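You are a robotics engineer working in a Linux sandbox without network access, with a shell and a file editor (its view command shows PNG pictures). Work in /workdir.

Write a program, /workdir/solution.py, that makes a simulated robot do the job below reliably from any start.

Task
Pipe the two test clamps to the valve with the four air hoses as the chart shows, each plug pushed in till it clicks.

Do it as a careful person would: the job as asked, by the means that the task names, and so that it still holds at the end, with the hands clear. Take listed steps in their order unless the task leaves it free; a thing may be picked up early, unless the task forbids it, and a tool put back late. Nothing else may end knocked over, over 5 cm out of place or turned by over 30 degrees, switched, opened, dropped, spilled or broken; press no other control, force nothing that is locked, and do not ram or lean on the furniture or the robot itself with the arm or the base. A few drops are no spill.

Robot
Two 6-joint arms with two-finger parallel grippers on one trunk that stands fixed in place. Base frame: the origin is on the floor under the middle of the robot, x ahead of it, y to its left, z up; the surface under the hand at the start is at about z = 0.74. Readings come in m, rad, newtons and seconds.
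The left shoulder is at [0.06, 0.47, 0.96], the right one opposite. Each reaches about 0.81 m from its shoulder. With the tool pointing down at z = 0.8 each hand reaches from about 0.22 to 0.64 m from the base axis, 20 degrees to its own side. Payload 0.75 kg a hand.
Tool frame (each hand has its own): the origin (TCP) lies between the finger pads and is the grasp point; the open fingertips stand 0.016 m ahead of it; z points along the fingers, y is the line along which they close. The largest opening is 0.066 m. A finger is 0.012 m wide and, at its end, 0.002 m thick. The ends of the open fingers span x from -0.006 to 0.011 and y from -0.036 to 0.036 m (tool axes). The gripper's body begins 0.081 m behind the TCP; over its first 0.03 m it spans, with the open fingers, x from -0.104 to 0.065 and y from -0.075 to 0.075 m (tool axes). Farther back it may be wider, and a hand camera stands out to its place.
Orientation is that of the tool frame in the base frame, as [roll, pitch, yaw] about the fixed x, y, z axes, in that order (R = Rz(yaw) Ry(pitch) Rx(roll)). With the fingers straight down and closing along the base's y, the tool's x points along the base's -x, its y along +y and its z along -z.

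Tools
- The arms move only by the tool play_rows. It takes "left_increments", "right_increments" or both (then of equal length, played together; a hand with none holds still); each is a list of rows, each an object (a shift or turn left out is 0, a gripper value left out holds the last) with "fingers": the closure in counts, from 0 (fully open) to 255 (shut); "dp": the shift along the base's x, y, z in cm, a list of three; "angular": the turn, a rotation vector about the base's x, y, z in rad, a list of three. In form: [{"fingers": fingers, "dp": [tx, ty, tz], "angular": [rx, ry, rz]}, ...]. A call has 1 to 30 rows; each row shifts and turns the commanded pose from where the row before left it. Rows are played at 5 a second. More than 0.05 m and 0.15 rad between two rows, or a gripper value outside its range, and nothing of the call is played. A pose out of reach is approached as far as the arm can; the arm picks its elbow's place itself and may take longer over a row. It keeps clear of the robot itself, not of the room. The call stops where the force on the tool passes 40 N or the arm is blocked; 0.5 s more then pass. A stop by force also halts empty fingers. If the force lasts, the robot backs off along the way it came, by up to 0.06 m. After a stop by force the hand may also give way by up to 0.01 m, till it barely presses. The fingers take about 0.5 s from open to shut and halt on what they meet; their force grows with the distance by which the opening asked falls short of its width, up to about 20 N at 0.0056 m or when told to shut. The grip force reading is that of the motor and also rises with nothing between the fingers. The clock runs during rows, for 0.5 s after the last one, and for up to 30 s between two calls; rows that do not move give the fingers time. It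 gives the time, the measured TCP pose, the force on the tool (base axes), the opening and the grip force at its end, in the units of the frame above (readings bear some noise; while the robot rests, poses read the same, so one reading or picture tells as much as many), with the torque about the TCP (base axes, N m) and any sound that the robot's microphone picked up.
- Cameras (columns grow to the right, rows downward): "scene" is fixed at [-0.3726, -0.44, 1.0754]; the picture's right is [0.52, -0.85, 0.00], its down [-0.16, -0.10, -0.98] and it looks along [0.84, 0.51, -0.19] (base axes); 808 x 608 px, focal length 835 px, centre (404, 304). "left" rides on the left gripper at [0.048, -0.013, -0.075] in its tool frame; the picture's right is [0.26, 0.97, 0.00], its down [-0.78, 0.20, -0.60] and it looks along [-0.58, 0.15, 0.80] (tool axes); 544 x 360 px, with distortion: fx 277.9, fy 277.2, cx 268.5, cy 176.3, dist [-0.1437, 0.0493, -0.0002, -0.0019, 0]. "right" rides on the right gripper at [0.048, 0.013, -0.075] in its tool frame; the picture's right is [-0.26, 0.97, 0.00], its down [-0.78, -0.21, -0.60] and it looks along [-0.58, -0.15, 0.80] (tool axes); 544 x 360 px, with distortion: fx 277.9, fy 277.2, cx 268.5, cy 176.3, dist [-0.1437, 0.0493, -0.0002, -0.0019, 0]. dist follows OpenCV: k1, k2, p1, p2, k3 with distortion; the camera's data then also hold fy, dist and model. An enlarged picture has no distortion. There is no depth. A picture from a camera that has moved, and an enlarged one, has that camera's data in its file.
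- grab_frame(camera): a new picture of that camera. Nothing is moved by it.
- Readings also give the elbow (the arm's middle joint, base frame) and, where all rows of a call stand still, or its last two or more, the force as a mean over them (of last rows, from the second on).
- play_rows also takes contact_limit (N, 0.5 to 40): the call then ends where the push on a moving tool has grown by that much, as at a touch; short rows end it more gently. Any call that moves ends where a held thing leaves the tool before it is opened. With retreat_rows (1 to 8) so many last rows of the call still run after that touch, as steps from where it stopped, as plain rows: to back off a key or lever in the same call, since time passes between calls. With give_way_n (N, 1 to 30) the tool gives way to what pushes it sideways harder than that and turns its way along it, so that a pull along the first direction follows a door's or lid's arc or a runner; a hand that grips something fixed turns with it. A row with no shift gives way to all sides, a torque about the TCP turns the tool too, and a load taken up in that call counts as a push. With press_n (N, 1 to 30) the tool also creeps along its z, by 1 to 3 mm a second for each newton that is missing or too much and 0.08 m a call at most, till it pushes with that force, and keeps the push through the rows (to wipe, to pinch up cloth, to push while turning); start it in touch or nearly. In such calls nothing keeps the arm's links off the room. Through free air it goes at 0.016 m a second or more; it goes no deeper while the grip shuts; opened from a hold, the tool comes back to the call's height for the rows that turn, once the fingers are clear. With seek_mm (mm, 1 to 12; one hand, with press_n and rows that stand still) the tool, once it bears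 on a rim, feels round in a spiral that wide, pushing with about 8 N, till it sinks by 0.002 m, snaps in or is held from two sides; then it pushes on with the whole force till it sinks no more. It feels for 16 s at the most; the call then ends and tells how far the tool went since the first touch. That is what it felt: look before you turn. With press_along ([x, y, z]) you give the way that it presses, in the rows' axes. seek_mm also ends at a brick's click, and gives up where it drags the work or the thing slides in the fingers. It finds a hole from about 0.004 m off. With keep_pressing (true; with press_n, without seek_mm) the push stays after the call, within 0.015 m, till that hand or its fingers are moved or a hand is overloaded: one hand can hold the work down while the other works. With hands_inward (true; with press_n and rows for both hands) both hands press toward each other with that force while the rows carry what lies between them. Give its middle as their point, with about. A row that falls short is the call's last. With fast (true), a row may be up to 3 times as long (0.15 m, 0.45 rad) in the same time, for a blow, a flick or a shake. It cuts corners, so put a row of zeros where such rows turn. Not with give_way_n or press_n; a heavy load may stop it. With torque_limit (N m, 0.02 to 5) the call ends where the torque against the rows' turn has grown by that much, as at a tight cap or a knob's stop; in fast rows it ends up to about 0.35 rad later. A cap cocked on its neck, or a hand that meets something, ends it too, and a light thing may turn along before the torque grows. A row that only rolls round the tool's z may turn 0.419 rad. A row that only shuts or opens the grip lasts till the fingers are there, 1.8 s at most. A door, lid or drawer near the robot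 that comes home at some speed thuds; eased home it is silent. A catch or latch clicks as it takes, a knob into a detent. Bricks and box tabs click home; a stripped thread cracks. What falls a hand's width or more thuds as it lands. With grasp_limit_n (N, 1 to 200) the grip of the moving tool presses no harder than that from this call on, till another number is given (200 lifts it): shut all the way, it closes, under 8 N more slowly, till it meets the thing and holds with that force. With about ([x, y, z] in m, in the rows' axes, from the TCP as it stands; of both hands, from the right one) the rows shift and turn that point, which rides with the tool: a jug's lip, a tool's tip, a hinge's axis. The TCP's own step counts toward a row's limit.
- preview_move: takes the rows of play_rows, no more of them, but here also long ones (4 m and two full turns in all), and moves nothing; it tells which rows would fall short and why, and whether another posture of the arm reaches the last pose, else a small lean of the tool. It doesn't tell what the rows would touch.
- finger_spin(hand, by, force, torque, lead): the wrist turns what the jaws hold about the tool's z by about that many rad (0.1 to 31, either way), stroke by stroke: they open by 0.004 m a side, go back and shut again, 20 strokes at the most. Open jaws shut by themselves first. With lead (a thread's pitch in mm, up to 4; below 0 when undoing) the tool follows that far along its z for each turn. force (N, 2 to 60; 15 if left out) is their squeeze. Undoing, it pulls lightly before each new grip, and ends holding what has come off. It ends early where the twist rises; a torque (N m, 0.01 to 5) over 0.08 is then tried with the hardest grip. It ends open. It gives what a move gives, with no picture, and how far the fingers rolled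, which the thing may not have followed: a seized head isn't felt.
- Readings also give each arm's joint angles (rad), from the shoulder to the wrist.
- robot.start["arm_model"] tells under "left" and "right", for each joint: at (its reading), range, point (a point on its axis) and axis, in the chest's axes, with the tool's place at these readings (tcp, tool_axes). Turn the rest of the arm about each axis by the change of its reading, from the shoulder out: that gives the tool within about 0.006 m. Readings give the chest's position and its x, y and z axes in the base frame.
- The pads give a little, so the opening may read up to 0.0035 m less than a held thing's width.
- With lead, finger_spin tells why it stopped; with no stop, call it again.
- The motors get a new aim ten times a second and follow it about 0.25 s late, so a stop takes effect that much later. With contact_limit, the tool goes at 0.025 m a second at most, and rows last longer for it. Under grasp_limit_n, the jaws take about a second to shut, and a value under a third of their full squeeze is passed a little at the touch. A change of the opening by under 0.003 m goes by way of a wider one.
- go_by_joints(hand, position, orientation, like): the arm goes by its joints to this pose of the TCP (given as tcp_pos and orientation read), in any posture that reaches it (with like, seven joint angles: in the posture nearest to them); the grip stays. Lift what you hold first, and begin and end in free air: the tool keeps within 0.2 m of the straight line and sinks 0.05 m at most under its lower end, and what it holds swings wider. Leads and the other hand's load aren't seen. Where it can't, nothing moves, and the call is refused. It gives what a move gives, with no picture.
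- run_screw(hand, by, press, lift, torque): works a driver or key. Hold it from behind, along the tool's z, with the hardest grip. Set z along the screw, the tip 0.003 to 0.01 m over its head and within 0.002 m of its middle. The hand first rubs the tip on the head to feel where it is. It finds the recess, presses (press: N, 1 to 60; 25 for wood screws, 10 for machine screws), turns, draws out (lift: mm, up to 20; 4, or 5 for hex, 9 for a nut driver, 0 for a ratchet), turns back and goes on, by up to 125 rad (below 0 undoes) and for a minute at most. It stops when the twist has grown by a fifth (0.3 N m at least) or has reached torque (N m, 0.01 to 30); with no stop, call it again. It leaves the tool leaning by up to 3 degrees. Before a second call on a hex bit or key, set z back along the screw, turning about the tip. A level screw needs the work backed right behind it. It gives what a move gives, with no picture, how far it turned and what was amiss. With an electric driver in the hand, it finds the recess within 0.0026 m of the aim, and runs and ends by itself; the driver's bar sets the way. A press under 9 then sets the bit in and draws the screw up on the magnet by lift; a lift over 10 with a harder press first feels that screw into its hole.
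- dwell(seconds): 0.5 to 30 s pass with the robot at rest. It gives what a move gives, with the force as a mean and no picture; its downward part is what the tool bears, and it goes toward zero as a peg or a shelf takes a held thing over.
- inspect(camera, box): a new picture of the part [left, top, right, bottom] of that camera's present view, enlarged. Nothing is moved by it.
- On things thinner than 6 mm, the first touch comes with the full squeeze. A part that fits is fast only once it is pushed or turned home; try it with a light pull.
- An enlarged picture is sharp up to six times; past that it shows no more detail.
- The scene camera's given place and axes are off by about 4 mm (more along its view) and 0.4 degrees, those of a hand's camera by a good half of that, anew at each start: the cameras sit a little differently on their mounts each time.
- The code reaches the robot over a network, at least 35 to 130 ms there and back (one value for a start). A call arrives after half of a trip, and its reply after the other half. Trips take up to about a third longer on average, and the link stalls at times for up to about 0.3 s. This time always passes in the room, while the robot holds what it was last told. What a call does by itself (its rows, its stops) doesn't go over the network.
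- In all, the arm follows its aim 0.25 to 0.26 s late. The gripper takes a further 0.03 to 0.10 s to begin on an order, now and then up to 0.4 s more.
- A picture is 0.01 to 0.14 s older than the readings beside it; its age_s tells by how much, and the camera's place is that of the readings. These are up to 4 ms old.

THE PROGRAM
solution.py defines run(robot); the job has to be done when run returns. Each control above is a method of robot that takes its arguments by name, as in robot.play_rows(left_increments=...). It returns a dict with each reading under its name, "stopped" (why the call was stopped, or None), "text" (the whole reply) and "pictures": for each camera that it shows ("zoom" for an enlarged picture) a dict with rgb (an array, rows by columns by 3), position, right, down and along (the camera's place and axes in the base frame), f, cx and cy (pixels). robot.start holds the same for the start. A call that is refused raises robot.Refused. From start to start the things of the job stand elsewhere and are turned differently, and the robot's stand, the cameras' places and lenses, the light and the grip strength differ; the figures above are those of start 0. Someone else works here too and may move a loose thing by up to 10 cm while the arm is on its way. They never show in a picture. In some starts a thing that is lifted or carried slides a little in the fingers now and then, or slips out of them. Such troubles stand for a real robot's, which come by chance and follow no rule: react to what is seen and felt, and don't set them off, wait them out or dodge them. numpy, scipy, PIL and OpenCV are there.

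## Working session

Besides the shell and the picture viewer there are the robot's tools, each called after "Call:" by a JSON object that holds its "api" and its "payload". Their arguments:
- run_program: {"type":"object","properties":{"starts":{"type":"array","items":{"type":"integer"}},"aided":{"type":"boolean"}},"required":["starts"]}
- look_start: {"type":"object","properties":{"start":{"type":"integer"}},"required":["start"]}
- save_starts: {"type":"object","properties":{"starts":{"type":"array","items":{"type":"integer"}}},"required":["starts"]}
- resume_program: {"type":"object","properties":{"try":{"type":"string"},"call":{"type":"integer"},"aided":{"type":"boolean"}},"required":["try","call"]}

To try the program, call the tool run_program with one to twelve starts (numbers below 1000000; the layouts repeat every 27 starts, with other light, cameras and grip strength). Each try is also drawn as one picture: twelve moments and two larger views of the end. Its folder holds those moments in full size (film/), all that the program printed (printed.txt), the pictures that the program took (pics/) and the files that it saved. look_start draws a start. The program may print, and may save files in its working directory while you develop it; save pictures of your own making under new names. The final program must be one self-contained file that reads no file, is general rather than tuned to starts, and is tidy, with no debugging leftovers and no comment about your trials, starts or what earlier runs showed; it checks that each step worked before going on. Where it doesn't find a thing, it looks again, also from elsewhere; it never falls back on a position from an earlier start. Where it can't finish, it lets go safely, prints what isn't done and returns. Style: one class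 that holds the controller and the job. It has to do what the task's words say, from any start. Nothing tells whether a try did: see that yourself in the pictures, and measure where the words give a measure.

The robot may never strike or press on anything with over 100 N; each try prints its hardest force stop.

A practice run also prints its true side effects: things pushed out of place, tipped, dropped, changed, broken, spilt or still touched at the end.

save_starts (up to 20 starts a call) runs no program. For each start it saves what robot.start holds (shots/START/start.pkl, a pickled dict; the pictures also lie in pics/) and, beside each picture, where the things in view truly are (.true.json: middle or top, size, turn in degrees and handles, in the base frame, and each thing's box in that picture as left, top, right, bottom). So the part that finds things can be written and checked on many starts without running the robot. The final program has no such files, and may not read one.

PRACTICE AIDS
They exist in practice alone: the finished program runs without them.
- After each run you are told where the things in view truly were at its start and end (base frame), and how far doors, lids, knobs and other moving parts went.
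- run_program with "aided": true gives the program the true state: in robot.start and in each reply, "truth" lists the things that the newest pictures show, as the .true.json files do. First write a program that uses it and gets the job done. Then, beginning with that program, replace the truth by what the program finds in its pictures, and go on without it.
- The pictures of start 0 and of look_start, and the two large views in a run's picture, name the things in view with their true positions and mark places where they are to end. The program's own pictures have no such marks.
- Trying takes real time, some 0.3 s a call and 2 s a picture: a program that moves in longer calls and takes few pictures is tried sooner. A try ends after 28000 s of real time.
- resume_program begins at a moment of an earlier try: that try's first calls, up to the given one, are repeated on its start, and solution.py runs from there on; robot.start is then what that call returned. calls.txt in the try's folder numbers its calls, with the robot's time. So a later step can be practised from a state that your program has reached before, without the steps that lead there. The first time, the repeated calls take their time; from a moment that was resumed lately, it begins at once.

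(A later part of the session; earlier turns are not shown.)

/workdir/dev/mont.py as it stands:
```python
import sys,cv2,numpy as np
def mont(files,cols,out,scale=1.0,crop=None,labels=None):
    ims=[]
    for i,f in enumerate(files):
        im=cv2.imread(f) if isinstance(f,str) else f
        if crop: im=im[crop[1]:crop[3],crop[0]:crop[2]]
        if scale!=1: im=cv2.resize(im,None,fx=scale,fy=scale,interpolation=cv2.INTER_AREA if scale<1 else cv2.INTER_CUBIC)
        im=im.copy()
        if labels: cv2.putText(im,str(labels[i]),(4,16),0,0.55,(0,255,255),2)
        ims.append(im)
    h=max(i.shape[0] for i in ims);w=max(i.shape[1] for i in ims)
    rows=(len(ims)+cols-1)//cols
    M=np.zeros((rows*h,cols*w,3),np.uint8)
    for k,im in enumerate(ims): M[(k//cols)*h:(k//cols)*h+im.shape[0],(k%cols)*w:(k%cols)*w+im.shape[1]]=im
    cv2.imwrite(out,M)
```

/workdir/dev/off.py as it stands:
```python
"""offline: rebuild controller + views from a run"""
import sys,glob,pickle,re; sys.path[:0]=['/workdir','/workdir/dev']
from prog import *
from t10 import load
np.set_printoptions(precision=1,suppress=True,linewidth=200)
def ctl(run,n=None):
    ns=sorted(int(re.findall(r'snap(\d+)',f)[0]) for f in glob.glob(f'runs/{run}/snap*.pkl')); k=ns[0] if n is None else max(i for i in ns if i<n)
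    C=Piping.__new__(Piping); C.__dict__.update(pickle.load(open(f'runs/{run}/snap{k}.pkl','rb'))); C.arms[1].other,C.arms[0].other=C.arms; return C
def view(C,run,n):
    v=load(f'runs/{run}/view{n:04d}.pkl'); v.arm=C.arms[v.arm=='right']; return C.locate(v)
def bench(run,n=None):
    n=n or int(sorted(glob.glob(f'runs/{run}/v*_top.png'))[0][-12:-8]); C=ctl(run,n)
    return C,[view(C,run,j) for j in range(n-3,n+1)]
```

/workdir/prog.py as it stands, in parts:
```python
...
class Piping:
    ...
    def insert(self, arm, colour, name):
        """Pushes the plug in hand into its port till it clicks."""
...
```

Call:
{"api": "run_program", "payload": {"starts": [1036,1037,1038,540012,540026,540018,540022,540025,540005,540015,540017,540020]}}

```text
start 1036: the program ran to its end; ended at 704 s after 560 calls; force stops 0; side effects: none; picture: runs/068_start1036/film.png
truly, at the start (base frame, m): blue air hose middle [0.419, 0.118, 0.745]; blue hose plug middle [0.454, 0.354, 0.747], turned -6.0 degrees; blue hose plug middle [0.361, -0.111, 0.748], turned 154.0 degrees; black air hose middle [0.411, -0.016, 0.743]; black hose plug middle [0.386, 0.22, 0.747], turned 5.0 degrees; black hose plug middle [0.452, -0.25, 0.747], turned -174.0 degrees; green air hose middle [0.356, 0.137, 0.745]; green hose plug middle [0.412, 0.369, 0.747], turned -14.0 degrees; green hose plug middle [0.306, -0.096, 0.748], turned 164.0 degrees; red air hose middle [0.32, -0.062, 0.743]; red hose plug middle [0.283, 0.174, 0.747], turned 10.0 degrees; red hose plug middle [0.367, -0.295, 0.747], turned -170.0 degrees
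truly, at the end (base frame, m): blue air hose middle [0.351, 0.176, 0.76]; blue hose plug middle [0.471, 0.085, 0.78], turned -90.0 degrees; blue hose plug middle [0.471, 0.265, 0.78], turned -91.0 degrees; black air hose middle [0.349, 0.119, 0.762]; black hose plug middle [0.471, 0.035, 0.78], turned -90.0 degrees; black hose plug middle [0.471, 0.205, 0.779], turned -90.0 degrees; green air hose middle [0.354, -0.128, 0.767]; green hose plug middle [0.471, -0.245, 0.78], turned -91.0 degrees; green hose plug middle [0.471, -0.015, 0.78], turned -91.0 degrees; red air hose middle [0.348, -0.124, 0.76]; red hose plug middle [0.471, -0.185, 0.78], turned -89.0 degrees; red hose plug middle [0.471, -0.065, 0.78], turned -90.0 degrees
All eight plugs have clicked in.

start 1037: the program ran to its end; ended at 672 s after 555 calls; force stops 0; side effects: none; picture: runs/068_start1037/film.png
truly, at the start (base frame, m): blue air hose middle [0.46, -0.012, 0.743]; blue hose plug middle [0.477, 0.226, 0.747], turned -3.0 degrees; blue hose plug middle [0.454, -0.25, 0.747], turned 177.0 degrees; black air hose middle [0.503, -0.11, 0.743]; black hose plug middle [0.5, 0.128, 0.747], turned 2.0 degrees; black hose plug middle [0.517, -0.348, 0.747], turned -178.0 degrees; green air hose middle [0.356, -0.011, 0.743]; green hose plug middle [0.325, 0.226, 0.747], turned 9.0 degrees; green hose plug middle [0.398, -0.245, 0.747], turned -171.0 degrees; red air hose middle [0.317, -0.178, 0.743]; red hose plug middle [0.283, 0.057, 0.747], turned 18.0 degrees; red hose plug middle [0.329, -0.415, 0.747], turned -180.0 degrees
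truly, at the end (base frame, m): blue air hose middle [0.4, 0.124, 0.763]; blue hose plug middle [0.521, 0.035, 0.78], turned -90.0 degrees; blue hose plug middle [0.52, 0.215, 0.78], turned -90.0 degrees; black air hose middle [0.4, 0.071, 0.76]; black hose plug middle [0.52, -0.015, 0.78], turned -91.0 degrees; black hose plug middle [0.521, 0.155, 0.78], turned -90.0 degrees; green air hose middle [0.407, -0.179, 0.759]; green hose plug middle [0.521, -0.295, 0.78], turned -90.0 degrees; green hose plug middle [0.521, -0.065, 0.78], turned -90.0 degrees; red air hose middle [0.398, -0.173, 0.761]; red hose plug middle [0.521, -0.235, 0.78], turned -90.0 degrees; red hose plug middle [0.521, -0.115, 0.78], turned -90.0 degrees
All eight plugs have clicked in.

start 1038: the program ran to its end; ended at 997 s after 734 calls; force stops 0; side effects: none; picture: runs/068_start1038/film.png
truly, at the start (base frame, m): blue air hose middle [0.386, -0.027, 0.745]; blue hose plug middle [0.391, 0.211, 0.747], turned 4.0 degrees; blue hose plug middle [0.359, -0.264, 0.747], turned 168.0 degrees; black air hose middle [0.39, -0.146, 0.746]; black hose plug middle [0.353, 0.084, 0.748], turned 25.0 degrees; black hose plug middle [0.359, -0.379, 0.748], turned 163.0 degrees; green air hose middle [0.397, 0.012, 0.747]; green hose plug middle [0.347, 0.24, 0.747], turned -160.0 degrees; green hose plug middle [0.381, -0.222, 0.748], turned -10.0 degrees; red air hose middle [0.23, 0.048, 0.743]; red hose plug middle [0.246, 0.285, 0.747], turned -2.0 degrees; red hose plug middle [0.225, -0.19, 0.747], turned 177.0 degrees
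truly, at the end (base frame, m): blue air hose middle [0.3, 0.226, 0.761]; blue hose plug middle [0.421, 0.135, 0.78], turned -90.0 degrees; blue hose plug middle [0.421, 0.315, 0.779], turned -92.0 degrees; black air hose middle [0.3, 0.169, 0.767]; black hose plug middle [0.421, 0.085, 0.78], turned 89.0 degrees; black hose plug middle [0.421, 0.255, 0.78], turned 88.0 degrees; green air hose middle [0.306, -0.081, 0.768]; green hose plug middle [0.421, -0.195, 0.78], turned 90.0 degrees; green hose plug middle [0.421, 0.035, 0.78], turned 90.0 degrees; red air hose middle [0.298, -0.071, 0.76]; red hose plug middle [0.421, -0.015, 0.78], turned -90.0 degrees; red hose plug middle [0.421, -0.135, 0.78], turned -90.0 degrees
All eight plugs have clicked in.

start 540012: the program ran to its end; ended at 1229 s after 889 calls; force stops 4, the hardest at 49 N; side effects: none; picture: runs/068_start540012/film.png
truly, at the start (base frame, m): blue air hose middle [0.386, -0.027, 0.745]; blue hose plug middle [0.391, 0.211, 0.747], turned 4.0 degrees; blue hose plug middle [0.359, -0.264, 0.747], turned 168.0 degrees; black air hose middle [0.39, -0.146, 0.746]; black hose plug middle [0.353, 0.084, 0.748], turned 25.0 degrees; black hose plug middle [0.359, -0.379, 0.748], turned 163.0 degrees; green air hose middle [0.397, 0.012, 0.747]; green hose plug middle [0.347, 0.24, 0.747], turned -160.0 degrees; green hose plug middle [0.381, -0.222, 0.748], turned -10.0 degrees
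truly, at the end (base frame, m): blue air hose middle [0.3, 0.225, 0.761]; blue hose plug middle [0.42, 0.135, 0.78], turned -89.0 degrees; blue hose plug middle [0.421, 0.315, 0.78], turned -91.0 degrees; black air hose middle [0.3, 0.17, 0.764]; black hose plug middle [0.421, 0.085, 0.78], turned -90.0 degrees; black hose plug middle [0.421, 0.255, 0.78], turned -90.0 degrees; green air hose middle [0.306, -0.083, 0.764]; green hose plug middle [0.421, -0.195, 0.78], turned 90.0 degrees; green hose plug middle [0.421, 0.035, 0.78], turned 91.0 degrees; red air hose middle [0.299, -0.061, 0.765]; red hose plug middle [0.421, -0.015, 0.78], turned 89.0 degrees; red hose plug middle [0.421, -0.135, 0.78], turned -90.0 degrees
Setback: no hold on the red hose where it was seen.
Setback: no hold on the red hose where it was seen.
Setback: the right arm was stopped: stopped in row 12 (right hand): the force on the tool passed its limit at 40 N (the readings are from after the stop); the commanded pose is now the measured one.
Setback: the right arm was stopped: stopped in row 4 (right hand): the force on the tool passed its limit at 49 N (the readings are from after the stop); the commanded pose is now the measured one.
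Setback: the right arm was stopped: stopped in row 6 (right hand): the arm was blocked; the commanded pose is now the measured one.
Setback: the right arm was stopped: stopped in row 4 (right hand): the force on the tool passed its limit at 40 N (the readings are from after the stop); the commanded pose is now the measured one.
Setback: the right arm was stopped: stopped in row 5 (right hand): the force on the tool passed its limit at 40 N (the readings are from after the stop); the commanded pose is now the measured one.
Setback: the right arm was stopped: stopped in row 5 (right hand): the arm was blocked; the commanded pose is now the measured one.
Setback: the right arm was stopped: stopped in row 5 (right hand): the arm was blocked; the commanded pose is now the measured one.
Setback: the right arm was stopped: stopped in row 5 (right hand): the arm was blocked; the commanded pose is now the measured one.
Setback: the right arm was stopped: stopped in row 5 (right hand): the arm was blocked; the commanded pose is now the measured one.
Setback: the red plug has shifted in the fingers.
All eight plugs have clicked in.

start 540026: the program ran to its end; ended at 1176 s after 894 calls; force stops 0; side effects: none; picture: runs/068_start540026/film.png
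truly, at the start (base frame, m): blue air hose middle [0.417, 0.08, 0.749]; blue hose plug middle [0.454, 0.315, 0.747], turned -7.0 degrees; blue hose plug middle [0.362, -0.148, 0.749], turned 151.0 degrees; black air hose middle [0.428, -0.096, 0.747]; black hose plug middle [0.316, 0.108, 0.748], turned 46.0 degrees; black hose plug middle [0.466, -0.326, 0.747], turned 175.0 degrees; green air hose middle [0.408, -0.005, 0.748]; green hose plug middle [0.404, 0.232, 0.747], turned -176.0 degrees; green hose plug middle [0.419, -0.242, 0.747], turned 11.0 degrees; red air hose middle [0.29, -0.03, 0.743]; red hose plug middle [0.294, 0.208, 0.747], turned 1.0 degrees; red hose plug middle [0.298, -0.268, 0.747], turned -180.0 degrees
truly, at the end (base frame, m): blue air hose middle [0.351, 0.125, 0.76]; blue hose plug middle [0.471, 0.035, 0.78], turned -90.0 degrees; blue hose plug middle [0.471, 0.215, 0.78], turned -91.0 degrees; black air hose middle [0.35, 0.069, 0.763]; black hose plug middle [0.471, -0.015, 0.78], turned -90.0 degrees; black hose plug middle [0.471, 0.155, 0.78], turned -90.0 degrees; green air hose middle [0.356, -0.181, 0.772]; green hose plug middle [0.471, -0.295, 0.78], turned 89.0 degrees; green hose plug middle [0.471, -0.065, 0.78], turned 92.0 degrees; red air hose middle [0.347, -0.167, 0.762]; red hose plug middle [0.47, -0.115, 0.78], turned -91.0 degrees; red hose plug middle [0.471, -0.235, 0.78], turned -87.0 degrees
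All eight plugs have clicked in.

start 540018: the program ran to its end; ended at 742 s after 599 calls; force stops 0; side effects: none; picture: runs/068_start540018/film.png
truly, at the start (base frame, m): blue air hose middle [0.418, 0.108, 0.743]; blue hose plug middle [0.415, 0.346, 0.747], turned 2.0 degrees; blue hose plug middle [0.432, -0.13, 0.747], turned -178.0 degrees; black air hose middle [0.457, -0.072, 0.743]; black hose plug middle [0.449, 0.166, 0.747], turned 6.0 degrees; black hose plug middle [0.47, -0.31, 0.747], turned -179.0 degrees; green air hose middle [0.338, 0.197, 0.748]; green hose plug middle [0.342, 0.435, 0.748], turned 168.0 degrees; green hose plug middle [0.38, -0.033, 0.748], turned 41.0 degrees; red air hose middle [0.354, -0.01, 0.746]; red hose plug middle [0.289, 0.218, 0.748], turned 22.0 degrees; red hose plug middle [0.395, -0.244, 0.748], turned -179.0 degrees
truly, at the end (base frame, m): blue air hose middle [0.35, 0.225, 0.762]; blue hose plug middle [0.471, 0.135, 0.78], turned -90.0 degrees; blue hose plug middle [0.471, 0.315, 0.78], turned -90.0 degrees; black air hose middle [0.35, 0.169, 0.76]; black hose plug middle [0.471, 0.085, 0.78], turned -90.0 degrees; black hose plug middle [0.471, 0.255, 0.78], turned -90.0 degrees; green air hose middle [0.355, -0.081, 0.766]; green hose plug middle [0.471, -0.195, 0.78], turned -90.0 degrees; green hose plug middle [0.471, 0.035, 0.78], turned -89.0 degrees; red air hose middle [0.348, -0.076, 0.761]; red hose plug middle [0.471, -0.136, 0.78], turned -87.0 degrees; red hose plug middle [0.471, -0.015, 0.78], turned -92.0 degrees
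All eight plugs have clicked in.

start 540022: the program ran to its end; ended at 770 s after 584 calls; force stops 0; side effects: none; picture: runs/068_start540022/film.png
truly, at the start (base frame, m): blue air hose middle [0.385, 0.158, 0.743]; blue hose plug middle [0.415, 0.394, 0.747], turned -6.0 degrees; blue hose plug middle [0.365, -0.079, 0.747], turned 174.0 degrees; black air hose middle [0.301, -0.026, 0.743]; black hose plug middle [0.305, 0.212, 0.747], turned 0.0 degrees; black hose plug middle [0.309, -0.264, 0.747], turned -180.0 degrees; green air hose middle [0.231, 0.088, 0.743]; green hose plug middle [0.227, 0.325, 0.747], turned -2.0 degrees; green hose plug middle [0.253, -0.149, 0.747], turned 179.0 degrees; red air hose middle [0.208, -0.065, 0.745]; red hose plug middle [0.261, 0.163, 0.748], turned -21.0 degrees; red hose plug middle [0.231, -0.296, 0.747], turned -164.0 degrees
truly, at the end (base frame, m): blue air hose middle [0.299, 0.224, 0.763]; blue hose plug middle [0.421, 0.135, 0.78], turned -89.0 degrees; blue hose plug middle [0.421, 0.315, 0.779], turned -96.0 degrees; black air hose middle [0.3, 0.172, 0.759]; black hose plug middle [0.421, 0.085, 0.78], turned -90.0 degrees; black hose plug middle [0.421, 0.256, 0.78], turned -92.0 degrees; green air hose middle [0.306, -0.08, 0.766]; green hose plug middle [0.421, -0.195, 0.78], turned -90.0 degrees; green hose plug middle [0.421, 0.035, 0.78], turned -90.0 degrees; red air hose middle [0.297, -0.07, 0.76]; red hose plug middle [0.421, -0.015, 0.78], turned -91.0 degrees; red hose plug middle [0.421, -0.135, 0.78], turned -89.0 degrees
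Setback: the blue plug has shifted in the fingers.
All eight plugs have clicked in.

start 540025: the program ran to its end; ended at 827 s after 633 calls; force stops 0; side effects: none; picture: runs/068_start540025/film.png
truly, at the start (base frame, m): blue air hose middle [0.33, 0.041, 0.752]; blue hose plug middle [0.246, 0.26, 0.747], turned -153.0 degrees; blue hose plug middle [0.361, -0.193, 0.748], turned 3.0 degrees; black air hose middle [0.299, -0.137, 0.743]; black hose plug middle [0.327, 0.099, 0.747], turned -5.0 degrees; black hose plug middle [0.282, -0.375, 0.747], turned 175.0 degrees; green air hose middle [0.378, 0.075, 0.743]; green hose plug middle [0.347, 0.311, 0.747], turned 8.0 degrees; green hose plug middle [0.421, -0.159, 0.747], turned -172.0 degrees; red air hose middle [0.205, -0.015, 0.743]; red hose plug middle [0.207, 0.224, 0.747], turned 1.0 degrees; red hose plug middle [0.214, -0.252, 0.747], turned -179.0 degrees
truly, at the end (base frame, m): blue air hose middle [0.301, 0.125, 0.76]; blue hose plug middle [0.421, 0.035, 0.78], turned -90.0 degrees; blue hose plug middle [0.421, 0.215, 0.78], turned -90.0 degrees; black air hose middle [0.3, 0.07, 0.762]; black hose plug middle [0.421, -0.015, 0.78], turned -90.0 degrees; black hose plug middle [0.421, 0.155, 0.78], turned -91.0 degrees; green air hose middle [0.305, -0.18, 0.765]; green hose plug middle [0.421, -0.295, 0.78], turned -90.0 degrees; green hose plug middle [0.421, -0.065, 0.78], turned -89.0 degrees; red air hose middle [0.297, -0.175, 0.76]; red hose plug middle [0.421, -0.235, 0.78], turned -89.0 degrees; red hose plug middle [0.421, -0.115, 0.78], turned -92.0 degrees
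All eight plugs have clicked in.

start 540005: the program ran to its end; ended at 1001 s after 765 calls; force stops 0; side effects: none; picture: runs/068_start540005/film.png
truly, at the start (base frame, m): blue air hose middle [0.345, 0.034, 0.746]; blue hose plug middle [0.261, 0.256, 0.747], turned 31.0 degrees; blue hose plug middle [0.389, -0.199, 0.747], turned -179.0 degrees; black air hose middle [0.307, 0.026, 0.746]; black hose plug middle [0.371, 0.253, 0.747], turned -4.0 degrees; black hose plug middle [0.194, -0.181, 0.748], turned 140.0 degrees; green air hose middle [0.302, -0.056, 0.745]; green hose plug middle [0.23, 0.17, 0.747], turned 26.0 degrees; green hose plug middle [0.364, -0.287, 0.747], turned -169.0 degrees; red air hose middle [0.276, -0.033, 0.743]; red hose plug middle [0.328, 0.199, 0.747], turned -13.0 degrees; red hose plug middle [0.243, -0.269, 0.747], turned 171.0 degrees
truly, at the end (base frame, m): blue air hose middle [0.301, 0.126, 0.762]; blue hose plug middle [0.421, 0.035, 0.78], turned -90.0 degrees; blue hose plug middle [0.421, 0.215, 0.78], turned -91.0 degrees; black air hose middle [0.3, 0.069, 0.76]; black hose plug middle [0.421, -0.015, 0.78], turned -90.0 degrees; black hose plug middle [0.421, 0.155, 0.78], turned -90.0 degrees; green air hose middle [0.308, -0.179, 0.758]; green hose plug middle [0.421, -0.295, 0.78], turned -90.0 degrees; green hose plug middle [0.421, -0.064, 0.78], turned -91.0 degrees; red air hose middle [0.297, -0.165, 0.769]; red hose plug middle [0.421, -0.235, 0.78], turned -89.0 degrees; red hose plug middle [0.421, -0.115, 0.78], turned -90.0 degrees
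Setback: the right arm was stopped: stopped in row 1 (right hand): the held thing left the tool; the commanded pose is now the measured one.
Setback: the right fingers do not hold what they should.
All eight plugs have clicked in.

start 540015: the program ran to its end; ended at 771 s after 581 calls; force stops 0; side effects: none; picture: runs/068_start540015/film.png
truly, at the start (base frame, m): blue air hose middle [0.363, 0.104, 0.743]; blue hose plug middle [0.365, 0.34, 0.747], turned -6.0 degrees; blue hose plug middle [0.383, -0.133, 0.747], turned 179.0 degrees; black air hose middle [0.341, -0.007, 0.747]; black hose plug middle [0.417, 0.219, 0.747], turned 159.0 degrees; black hose plug middle [0.262, -0.232, 0.749], turned -17.0 degrees; green air hose middle [0.325, 0.211, 0.747]; green hose plug middle [0.309, 0.448, 0.747], turned 3.0 degrees; green hose plug middle [0.364, -0.023, 0.748], turned -174.0 degrees; red air hose middle [0.26, -0.007, 0.746]; red hose plug middle [0.221, 0.225, 0.747], turned 6.0 degrees; red hose plug middle [0.357, -0.221, 0.748], turned -148.0 degrees; hose chart middle [0.739, 0.043, 0.873], turned -109.0 degrees
truly, at the end (base frame, m): blue air hose middle [0.3, 0.223, 0.763]; blue hose plug middle [0.421, 0.135, 0.78], turned -90.0 degrees; blue hose plug middle [0.421, 0.315, 0.779], turned -90.0 degrees; black air hose middle [0.3, 0.171, 0.76]; black hose plug middle [0.421, 0.085, 0.78], turned -89.0 degrees; black hose plug middle [0.421, 0.255, 0.78], turned -91.0 degrees; green air hose middle [0.306, -0.079, 0.769]; green hose plug middle [0.421, -0.195, 0.78], turned 89.0 degrees; green hose plug middle [0.421, 0.035, 0.779], turned 90.0 degrees; red air hose middle [0.298, -0.072, 0.76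]; red hose plug middle [0.421, -0.135, 0.78], turned -89.0 degrees; red hose plug middle [0.421, -0.014, 0.78], turned -91.0 degrees
All eight plugs have clicked in.

start 540017: the program ran to its end; ended at 895 s after 687 calls; force stops 0; side effects: none; picture: runs/068_start540017/film.png
truly, at the start (base frame, m): blue air hose middle [0.487, 0.109, 0.743]; blue hose plug middle [0.538, 0.341, 0.747], turned -12.0 degrees; blue hose plug middle [0.447, -0.126, 0.747], turned 169.0 degrees; black air hose middle [0.503, -0.138, 0.743]; black hose plug middle [0.517, 0.1, 0.747], turned -2.0 degrees; black hose plug middle [0.501, -0.376, 0.747], turned 178.0 degrees; green air hose middle [0.367, 0.114, 0.743]; green hose plug middle [0.384, 0.351, 0.747], turned -2.0 degrees; green hose plug middle [0.363, -0.124, 0.747], turned 177.0 degrees; red air hose middle [0.309, 0.008, 0.743]; red hose plug middle [0.31, 0.246, 0.747], turned 1.0 degrees; red hose plug middle [0.318, -0.23, 0.747], turned -179.0 degrees
truly, at the end (base frame, m): blue air hose middle [0.401, 0.172, 0.767]; blue hose plug middle [0.52, 0.265, 0.78], turned 90.0 degrees; blue hose plug middle [0.521, 0.085, 0.78], turned 90.0 degrees; black air hose middle [0.401, 0.12, 0.759]; black hose plug middle [0.521, 0.035, 0.78], turned -89.0 degrees; black hose plug middle [0.521, 0.205, 0.78], turned -91.0 degrees; green air hose middle [0.407, -0.129, 0.76]; green hose plug middle [0.521, -0.245, 0.78], turned -90.0 degrees; green hose plug middle [0.521, -0.015, 0.78], turned -90.0 degrees; red air hose middle [0.398, -0.126, 0.765]; red hose plug middle [0.521, -0.065, 0.78], turned 90.0 degrees; red hose plug middle [0.521, -0.185, 0.78], turned 90.0 degrees
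Setback: the left arm was stopped: stopped in row 1 (left hand): the held thing left the tool; the commanded pose is now the measured one.
All eight plugs have clicked in.

start 540020: the program ran to its end; ended at 761 s after 593 calls; force stops 0; side effects: none; picture: runs/068_start540020/film.png
truly, at the start (base frame, m): blue air hose middle [0.468, 0.04, 0.743]; blue hose plug middle [0.474, 0.278, 0.747], turned 0.0 degrees; blue hose plug middle [0.473, -0.198, 0.747], turned 180.0 degrees; black air hose middle [0.51, -0.128, 0.743]; black hose plug middle [0.508, 0.11, 0.747], turned 2.0 degrees; black hose plug middle [0.525, -0.366, 0.747], turned -178.0 degrees; green air hose middle [0.383, 0.128, 0.743]; green hose plug middle [0.424, 0.363, 0.747], turned -8.0 degrees; green hose plug middle [0.354, -0.108, 0.747], turned 172.0 degrees; red air hose middle [0.376, -0.121, 0.743]; red hose plug middle [0.393, 0.116, 0.747], turned -3.0 degrees; red hose plug middle [0.369, -0.359, 0.747], turned 177.0 degrees
truly, at the end (base frame, m): blue air hose middle [0.401, 0.174, 0.763]; blue hose plug middle [0.521, 0.085, 0.78], turned -90.0 degrees; blue hose plug middle [0.521, 0.265, 0.78], turned -90.0 degrees; black air hose middle [0.4, 0.121, 0.76]; black hose plug middle [0.521, 0.035, 0.78], turned -90.0 degrees; black hose plug middle [0.521, 0.205, 0.78], turned -91.0 degrees; green air hose middle [0.407, -0.13, 0.764]; green hose plug middle [0.521, -0.245, 0.78], turned 91.0 degrees; green hose plug middle [0.521, -0.015, 0.78], turned 90.0 degrees; red air hose middle [0.397, -0.122, 0.765]; red hose plug middle [0.521, -0.185, 0.78], turned -90.0 degrees; red hose plug middle [0.521, -0.065, 0.78], turned -90.0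 degrees
All eight plugs have clicked in.
```

```bash
cd /workdir; head -c 600 runs/068_start540012/calls.txt; echo; grep -n -iE "stop|block" runs/068_start540012/calls.txt | cut -c1-220 | head -20; ls runs/068_start540012/film; cat dev/t22.py
```

```text
1 1.1 s play_rows
2 3.1 s play_rows
3 3.2 s inspect
4 8.3 s play_rows
5 9.3 s play_rows
6 9.4 s inspect
7 13.4 s play_rows
8 13.5 s inspect
9 16.1 s play_rows
10 16.2 s inspect
11 18.8 s play_rows
12 18.9 s inspect
13 20.7 s play_rows
14 20.8 s inspect
15 24.1 s play_rows
16 24.2 s inspect
17 31.0 s play_rows
18 32.0 s play_rows
19 34.6 s play_rows
20 34.7 s inspect
21 39.4 s play_rows
22 40.6 s play_rows
23 40.7 s inspect
24 44.9 s play_rows
25 45.0 s inspect
26 47.3 s play_rows
27 47.4 s inspect
28 50.0 s play_rows
29 50.0 s inspect
30 52.0 s play_rows
31 52.0 s inspect
32 55.4 s play_rows
3
00_0s.png
01_39s.png
02_86s.png
03_128s.png
04_182s.png
05_293s.png
06_402s.png
07_623s.png
08_734s.png
09_865s.png
10_1070s.png
11_1229s.png
"""offline plan from a plain run's pictures: t22.py plainrun firstpic tracedrun"""
from off import *
import json
from mont import mont
BG={'blue':(255,80,0),'black':(0,0,0),'green':(0,170,0),'red':(0,0,255),'brass':(0,200,255)}
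def px(p): return (int((p[1]-GRID[0,0,1])*1000),int((p[0]-GRID[0,0,0])*1000))
def plain(run,first,traced):
    C=ctl(traced); vs=[]
    for k in range(4):
        d=json.load(open(f'runs/{run}/pics/{first+k:03d}_zoom.json')); d={k:np.array(v) if isinstance(v,list) else v for k,v in d.items()}
        d['rgb']=cv2.imread(f'runs/{run}/pics/{first+k:03d}_zoom.png')[...,::-1]
        C.robot=SimpleNamespace(inspect=lambda **kw:{'text':'','pictures':{'zoom':d}})
        vs.append(C.picture(C.arms[k//2],HALVES[k%2]))
    return C,vs
if __name__=='__main__':
    C,vs=plain(sys.argv[1],int(sys.argv[2]),sys.argv[3]); C.tries['black']=1; B=C.survey(vs); r=C.next_step(B)
    im=np.full(GRID.shape,150,np.uint8); im[np.any([v.seen for v in vs],0)]=255
    for k in B.masks: im[B.masks[k]]=BG[k]
    if r[1].__name__=='shift':
        g,goal=C.plan_shift(*r[2:])[:2]; print(r[0],'end',r[3]*1000,g.arm.name,g.pose*[1e3,1e3,1e3,1,1,1],round(g.cost,1),'->',goal*[1e3,1e3,1e3,1,1,1])
        cv2.arrowedLine(im,px(g.pose),px(goal),(0,120,255),2,tipLength=.05)
    else: g=r[2]; print(r[0],'plug_in',g.pose*[1e3,1e3,1e3,1,1,1],round(g.cost,1))
    cv2.circle(im,px(g.pose),16,(0,120,255),2); cv2.imwrite('tmp/p1.png',im[::-1,::-1][40:380,100:1140])
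```

View /workdir/runs/068_start540012/film.png

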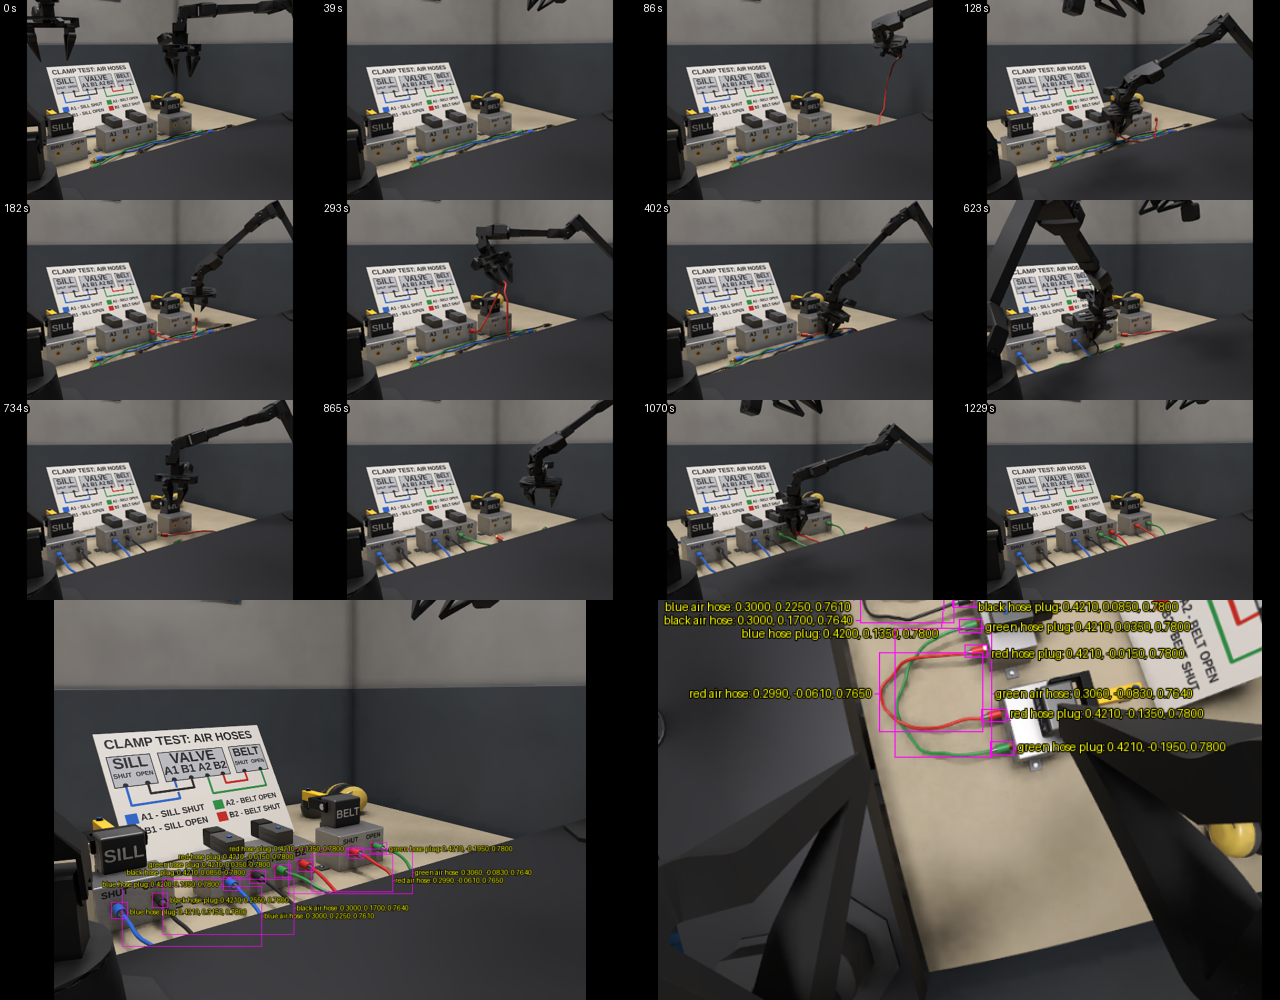

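```bash
cd /workdir; awk '$1>=95 && $1<=330{printf "%s:%s%s ",$1,int($2),($4=="inspect"?"i":($4=="dwell"?"d":""))}' runs/068_start540012/calls.txt; echo; ls runs/068_start540012/pics/*.png | sed 's/.*\///;s/_zoom.png//' | tr '\n' ' ' | cut -c1-700
```

```text
95:144 96:145 97:147 98:153 99:154 100:154i 101:155i 102:155i 103:155i 104:160 105:161 106:162 107:162i 108:163 109:163i 110:164 111:165i 112:166 113:167 114:168 115:169 116:172 117:173 118:173i 119:173i 120:173i 121:173i 122:178 123:179 124:181 125:181i 126:182 127:182i 128:183 129:183i 130:184 131:185 132:187 133:188 134:191 135:192 136:192i 137:192i 138:192i 139:192i 140:201 141:205 142:206 143:207 144:207i 145:209 146:209 147:210 148:211 149:212 150:212 151:213 152:214 153:215 154:216 155:217 156:218 157:219 158:223 159:226 160:227 161:228 162:229 163:236 164:238 165:239 166:239i 167:239i 168:239i 169:239i 170:247 171:248 172:250 173:250i 174:251 175:252 176:253 177:253 178:254 179:255 180:256 181:257 182:257 183:258 184:259 185:260 186:266 187:269 188:270 189:271 190:273 191:276 192:277 193:278 194:280 195:281 196:283 197:284 198:285 199:286 200:287 201:289 202:290 203:291 204:292 205:294 206:295 207:297 208:298 209:300 210:301 211:303 212:304 213:306 214:307 215:308i 216:308i 217:308i 218:308i 219:313 220:314 221:316 222:316i 223:317 224:318 225:319 226:320 227:321 228:321 229:322 230:323 231:324 232:325 233:326 234:326 235:333 236:334 237:335 238:336 239:336i 240:338 241:339 242:340 243:341 244:341 245:342 246:343 247:344 248:345 249:345 250:346 251:347 252:348 253:353 254:354 255:355 256:356 257:357 258:360 259:361 260:363 261:363i 262:366 263:366i 264:368 265:368i 266:369 267:370 268:372 269:379 270:381 271:382 272:385 273:385i 274:385i 275:385i 276:385i 277:390 278:391 279:393 280:393i 281:394 282:395 283:396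 284:396 285:397 286:398 287:399 288:400 289:400 290:401 291:402 292:405 293:406 294:407 295:408i 296:410 297:411 298:411 299:412 300:413 301:414 302:415 303:415 304:416 305:417 306:418 307:425 308:432 309:436 310:437 311:438 312:440 313:443 314:444 315:447d 316:454 317:455 318:461 319:463 320:463i 321:465 322:466i 323:468 324:468i 325:469 326:470 327:470 328:471 329:471i 330:473 
000_left.png 000_right.png 000_scene.png 003 007 010 012 015 017 020 025 029 032 034 037 039 042 045 046 047 048 053 079 081 083 089 092 123 124 125 126 131 133 135 143 144 145 146 150 153 155 163 164 165 166 172 196 197 198 199 204 249 250 251 252 257 275 299 301 303 312 313 314 315 319 335 362 364 366 371 374 401 403 404 405 409 426 430 452 453 454 455 460 481 483 485 490 493 518 519 520 521 525 543 546 570 571 572 573 577 594 596 598 606 607 608 609 613 635 637 639 648 650 652 657 659 683 684 685 686 691 707 710 734 735 736 737 742 744 765 767 769 777 779 781 790 792 794 802 804 806 811 814 829 830 831 832 836 857 859 861 865 869 893 894 895 896 900 918 921 944 945 946 947 
```

```bash
cd /workdir; python3 - <<'E'
import sys; sys.path.insert(0,'dev')
import cv2,numpy as np
ims=[]
for n in (125,126,131,135,145,146,150,165,166,172,198,199,204,251,252,257):
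    im=cv2.imread(f'runs/068_start540012/pics/{n:03d}_zoom.png'); im=cv2.resize(im,(440,292)); cv2.putText(im,str(n),(4,22),0,.7,(0,255,255),2); ims.append(im)
cv2.imwrite('tmp/p1.png',np.vstack([np.hstack(ims[i:i+4]) for i in range(0,16,4)]))
E
```

```text
(no output)
```

View /workdir/tmp/p1.png

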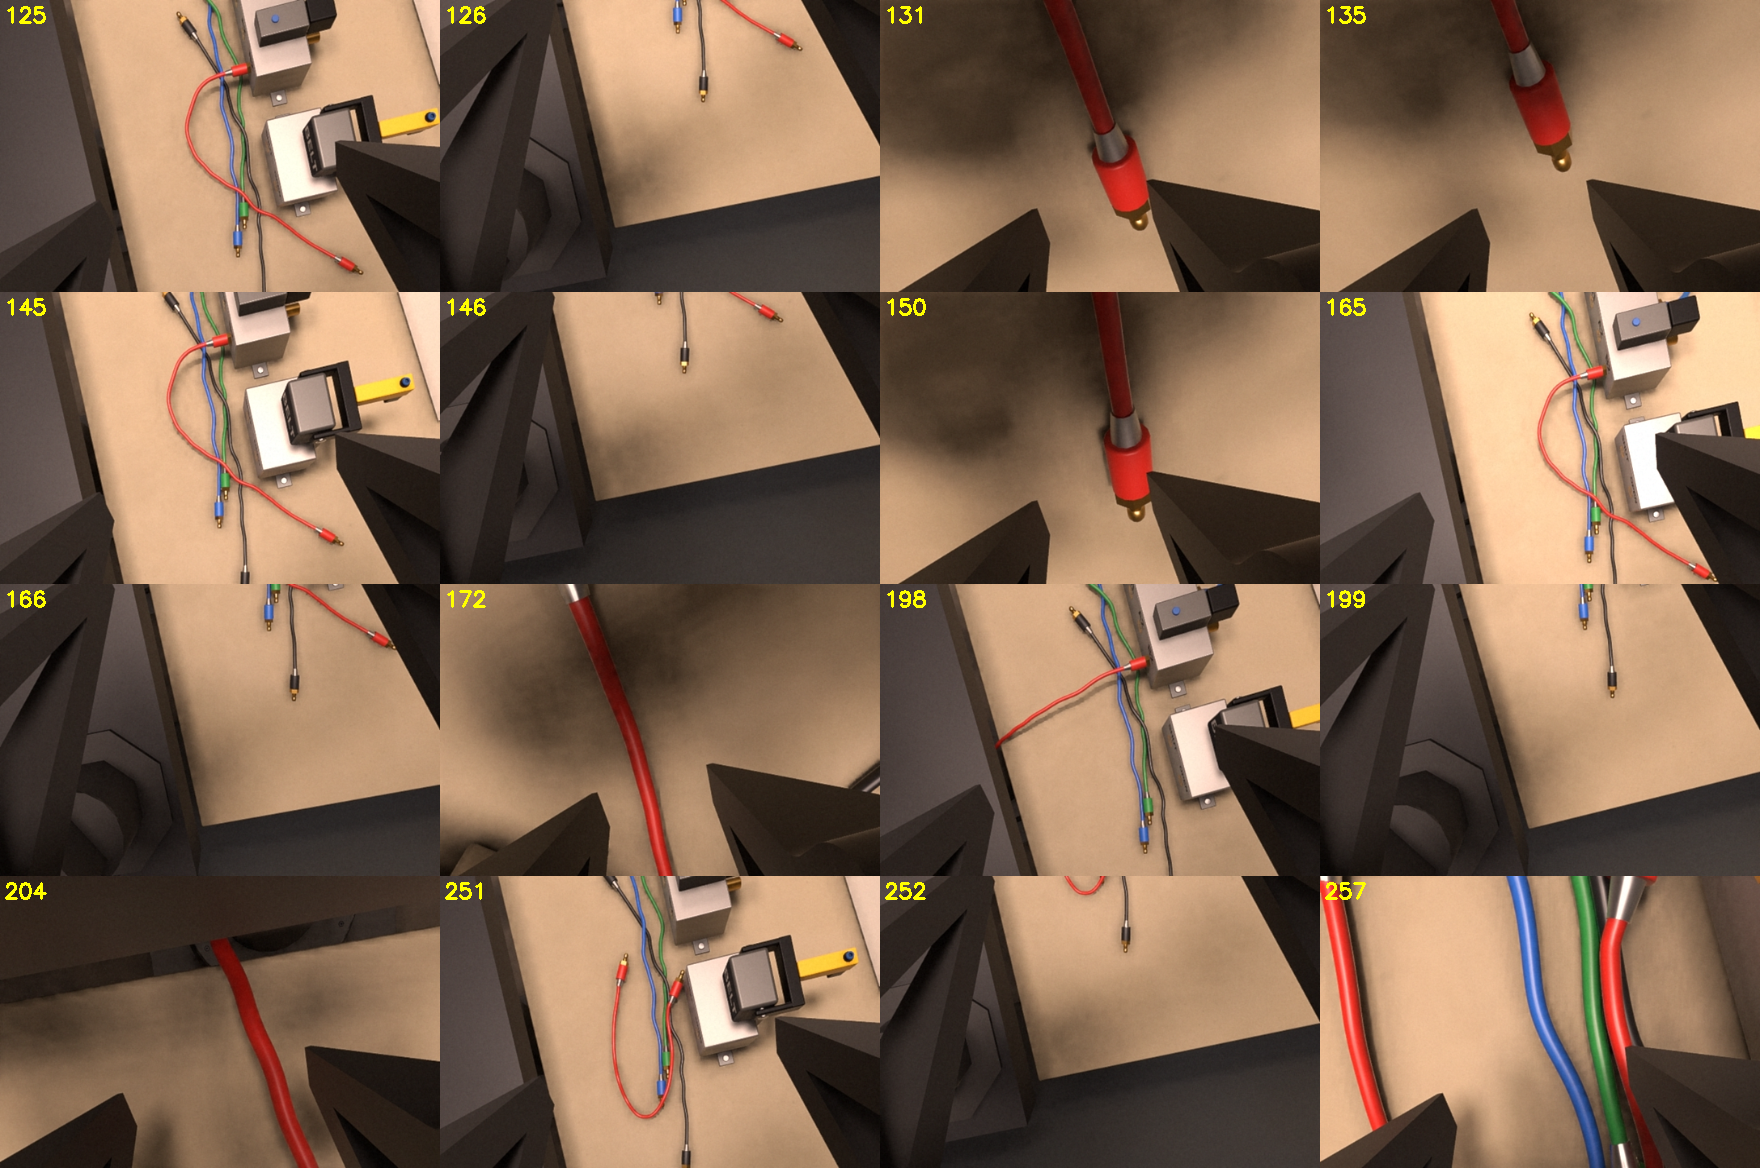

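```bash
cd /workdir; cat > src/peek.py <<'E'
import cv2,numpy as np
def run(robot):
    s=robot.start
    print({k:v for k,v in s.items() if k.startswith('right') or k=='stopped'})
    ims=[]
    for cam in ('scene','right','left'):
        r=robot.grab_frame(camera=cam); ims.append(cv2.resize(r['pictures'][cam]['rgb'][...,::-1],(720,500)))
        print(cam,[(t['name'],np.round(t['centre'],3).tolist()) for t in r.get('truth') or [] if 'red' in t['name']])
    cv2.imwrite('peek.png',np.hstack(ims))
E
cp src/peek.py solution.py
```

```text
(no output)
```

Call:
{"api": "resume_program", "payload": {"try": "068_start540012", "call": 187, "aided": true}}

```text
start 540012: the program ran to its end; ended at 269 s after 3 calls; force stops 0; side effects: rig red is still touched; picture: runs/069_start540012/film.png
truly, at the start (base frame, m): blue air hose middle [0.386, -0.027, 0.745]; blue hose plug middle [0.391, 0.211, 0.747], turned 4.0 degrees; blue hose plug middle [0.359, -0.264, 0.747], turned 168.0 degrees; black air hose middle [0.39, -0.146, 0.746]; black hose plug middle [0.353, 0.084, 0.748], turned 25.0 degrees; black hose plug middle [0.359, -0.379, 0.748], turned 163.0 degrees; green air hose middle [0.397, 0.012, 0.747]; green hose plug middle [0.347, 0.24, 0.747], turned -160.0 degrees; green hose plug middle [0.381, -0.222, 0.748], turned -10.0 degrees
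truly, at the end (base frame, m): blue air hose middle [0.386, -0.027, 0.745]; blue hose plug middle [0.392, 0.211, 0.748], turned 4.0 degrees; blue hose plug middle [0.362, -0.264, 0.748], turned 170.0 degrees; black air hose middle [0.395, -0.146, 0.746]; black hose plug middle [0.355, 0.085, 0.748], turned 24.0 degrees; black hose plug middle [0.377, -0.382, 0.748], turned 166.0 degrees; green air hose middle [0.396, 0.012, 0.747]; green hose plug middle [0.346, 0.24, 0.748], turned -160.0 degrees; green hose plug middle [0.38, -0.222, 0.748], turned -10.0 degrees; red air hose middle [0.273, -0.16, 0.757]; red hose plug middle [0.421, -0.015, 0.78], turned -90.0 degrees
{'stopped': None, 'right_tcp_pos': [0.2929, -0.1576, 0.7667], 'right_orientation': [3.126, -0.344, -1.635], 'right_contact_force': [1.3, 2.0, 2.0], 'right_moment': [-0.1, 0.09, -0.05], 'right_finger_gap': 0.0037, 'right_gripper_force': 30.9, 'right_joint angles': [1.005, 0.66, 0.0, 1.667, -0.164, 1.133, -0.405], 'right_elbow': [0.1843, -0.2751, 1.1598], "right joints allow a turn about the tool's z of": [3.316, -2.618]}
scene [('red air hose', [0.273, -0.16, 0.757]), ('red hose plug', [0.421, -0.015, 0.78])]
right [('red air hose', [0.273, -0.16, 0.757]), ('red hose plug', [0.421, -0.015, 0.78])]
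left [('red air hose', [0.273, -0.16, 0.757]), ('red hose plug', [0.421, -0.015, 0.78])]
```

```bash
cd /workdir; cp prog.py solution.py; python3 -c "
import cv2; im=cv2.imread('runs/069_start540012/peek.png'); cv2.imwrite('tmp/p1.png',cv2.resize(im,None,fx=.8,fy=.8))"
```

```text
(no output)
```

View /workdir/tmp/p1.png

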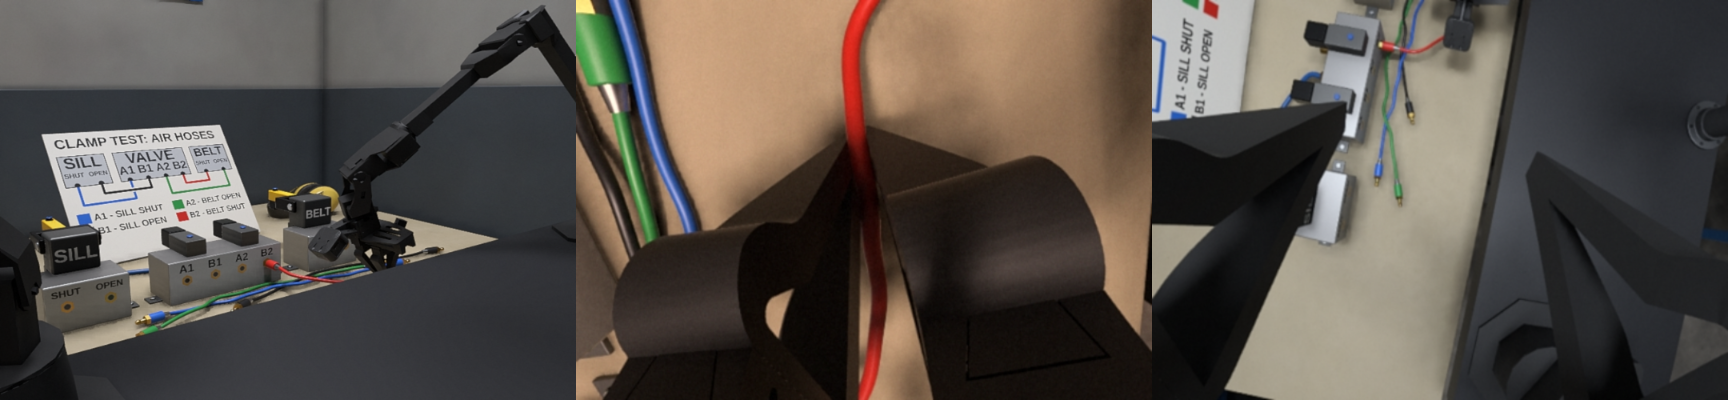

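```bash
cd /workdir; cp src/peek.py solution.py
```

```text
(no output)
```

Call:
{"api": "resume_program", "payload": {"try": "068_start540012", "call": 190, "aided": true}}

```text
start 540012: the program ran to its end; ended at 273 s after 3 calls; force stops 0; side effects: rig red is still touched; picture: runs/070_start540012/film.png
truly, at the start (base frame, m): blue air hose middle [0.386, -0.027, 0.745]; blue hose plug middle [0.391, 0.211, 0.747], turned 4.0 degrees; blue hose plug middle [0.359, -0.264, 0.747], turned 168.0 degrees; black air hose middle [0.39, -0.146, 0.746]; black hose plug middle [0.353, 0.084, 0.748], turned 25.0 degrees; black hose plug middle [0.359, -0.379, 0.748], turned 163.0 degrees; green air hose middle [0.397, 0.012, 0.747]; green hose plug middle [0.347, 0.24, 0.747], turned -160.0 degrees; green hose plug middle [0.381, -0.222, 0.748], turned -10.0 degrees
truly, at the end (base frame, m): blue air hose middle [0.386, -0.027, 0.745]; blue hose plug middle [0.392, 0.211, 0.748], turned 4.0 degrees; blue hose plug middle [0.362, -0.264, 0.748], turned 170.0 degrees; black air hose middle [0.395, -0.146, 0.746]; black hose plug middle [0.355, 0.085, 0.748], turned 24.0 degrees; black hose plug middle [0.377, -0.382, 0.748], turned 166.0 degrees; green air hose middle [0.396, 0.012, 0.747]; green hose plug middle [0.346, 0.24, 0.748], turned -160.0 degrees; green hose plug middle [0.38, -0.222, 0.748], turned -10.0 degrees; red air hose middle [0.279, -0.115, 0.828]; red hose plug middle [0.161, -0.197, 0.707], turned 149.0 degrees; red hose plug middle [0.421, -0.016, 0.781], turned -89.0 degrees
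{'stopped': None, 'right_tcp_pos': [0.2953, -0.1151, 0.8839], 'right_orientation': [3.128, -0.34, -1.632], 'right_contact_force': [0.6, 0.7, -4.9], 'right_moment': [0.05, -0.06, -0.03], 'right_finger_gap': 0.0139, 'right_gripper_force': 0.5, 'right_joint angles': [1.049, 0.552, 0.0, 1.403, -0.138, 1.503, -0.428], 'right_elbow': [0.1643, -0.2901, 1.1838], "right joints allow a turn about the tool's z of": [3.491, -2.618]}
scene [('red air hose', [0.279, -0.115, 0.827]), ('red hose plug', [0.16, -0.197, 0.707]), ('red hose plug', [0.421, -0.015, 0.781])]
right [('red air hose', [0.279, -0.115, 0.827]), ('red hose plug', [0.161, -0.197, 0.707]), ('red hose plug', [0.421, -0.016, 0.781])]
left [('red air hose', [0.279, -0.115, 0.828]), ('red hose plug', [0.16, -0.197, 0.707]), ('red hose plug', [0.421, -0.016, 0.781])]
```

Call:
{"api": "resume_program", "payload": {"try": "068_start540012", "call": 191, "aided": true}}

```text
start 540012: the program ran to its end; ended at 277 s after 3 calls; force stops 1, the hardest at 40 N; side effects: rig red a is still touched; rig red is still touched; picture: runs/071_start540012/film.png
truly, at the start (base frame, m): blue air hose middle [0.386, -0.027, 0.745]; blue hose plug middle [0.391, 0.211, 0.747], turned 4.0 degrees; blue hose plug middle [0.359, -0.264, 0.747], turned 168.0 degrees; black air hose middle [0.39, -0.146, 0.746]; black hose plug middle [0.353, 0.084, 0.748], turned 25.0 degrees; black hose plug middle [0.359, -0.379, 0.748], turned 163.0 degrees; green air hose middle [0.397, 0.012, 0.747]; green hose plug middle [0.347, 0.24, 0.747], turned -160.0 degrees; green hose plug middle [0.381, -0.222, 0.748], turned -10.0 degrees
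truly, at the end (base frame, m): blue air hose middle [0.386, -0.027, 0.745]; blue hose plug middle [0.392, 0.211, 0.748], turned 4.0 degrees; blue hose plug middle [0.362, -0.264, 0.748], turned 170.0 degrees; black air hose middle [0.395, -0.146, 0.746]; black hose plug middle [0.355, 0.085, 0.748], turned 24.0 degrees; black hose plug middle [0.377, -0.382, 0.748], turned 166.0 degrees; green air hose middle [0.396, 0.012, 0.747]; green hose plug middle [0.346, 0.24, 0.748], turned -160.0 degrees; green hose plug middle [0.38, -0.222, 0.748], turned -10.0 degrees; red air hose middle [0.281, -0.105, 0.865]; red hose plug middle [0.176, -0.13, 0.753], turned 105.0 degrees; red hose plug middle [0.42, -0.018, 0.783], turned -83.0 degrees
{'stopped': 'stopped in row 12 (right hand): the force on the tool passed its limit at 40 N (the readings are from after the stop); the commanded pose is now the measured one', 'right_tcp_pos': [0.3094, -0.1311, 0.934], 'right_orientation': [-3.14, -0.424, -2.492], 'right_contact_force': [-0.1, 0.5, -10.2], 'right_moment': [0.02, -0.07, -0.07], 'right_finger_gap': 0.0141, 'right_gripper_force': 0.8, 'right_joint angles': [0.89, 0.552, 0.0, 1.248, 0.099, 1.754, 0.237], 'right_elbow': [0.1913, -0.3081, 1.1838], "right joints allow a turn about the tool's z of": [2.793, -3.142]}
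scene [('red air hose', [0.281, -0.105, 0.865]), ('red hose plug', [0.176, -0.13, 0.753]), ('red hose plug', [0.42, -0.018, 0.783])]
right [('red air hose', [0.281, -0.105, 0.865]), ('red hose plug', [0.176, -0.13, 0.753]), ('red hose plug', [0.42, -0.018, 0.783])]
left [('red air hose', [0.281, -0.105, 0.865]), ('red hose plug', [0.176, -0.13, 0.753]), ('red hose plug', [0.42, -0.018, 0.783])]
```

```bash
cd /workdir; cp prog.py solution.py; python3 -c "
import cv2,numpy as np,glob; im=np.vstack([cv2.imread(f) for f in sorted(glob.glob('runs/07*_start540012/peek.png'))]); cv2.imwrite('tmp/p1.png',cv2.resize(im,None,fx=.85,fy=.85))"
```

```text
(no output)
```

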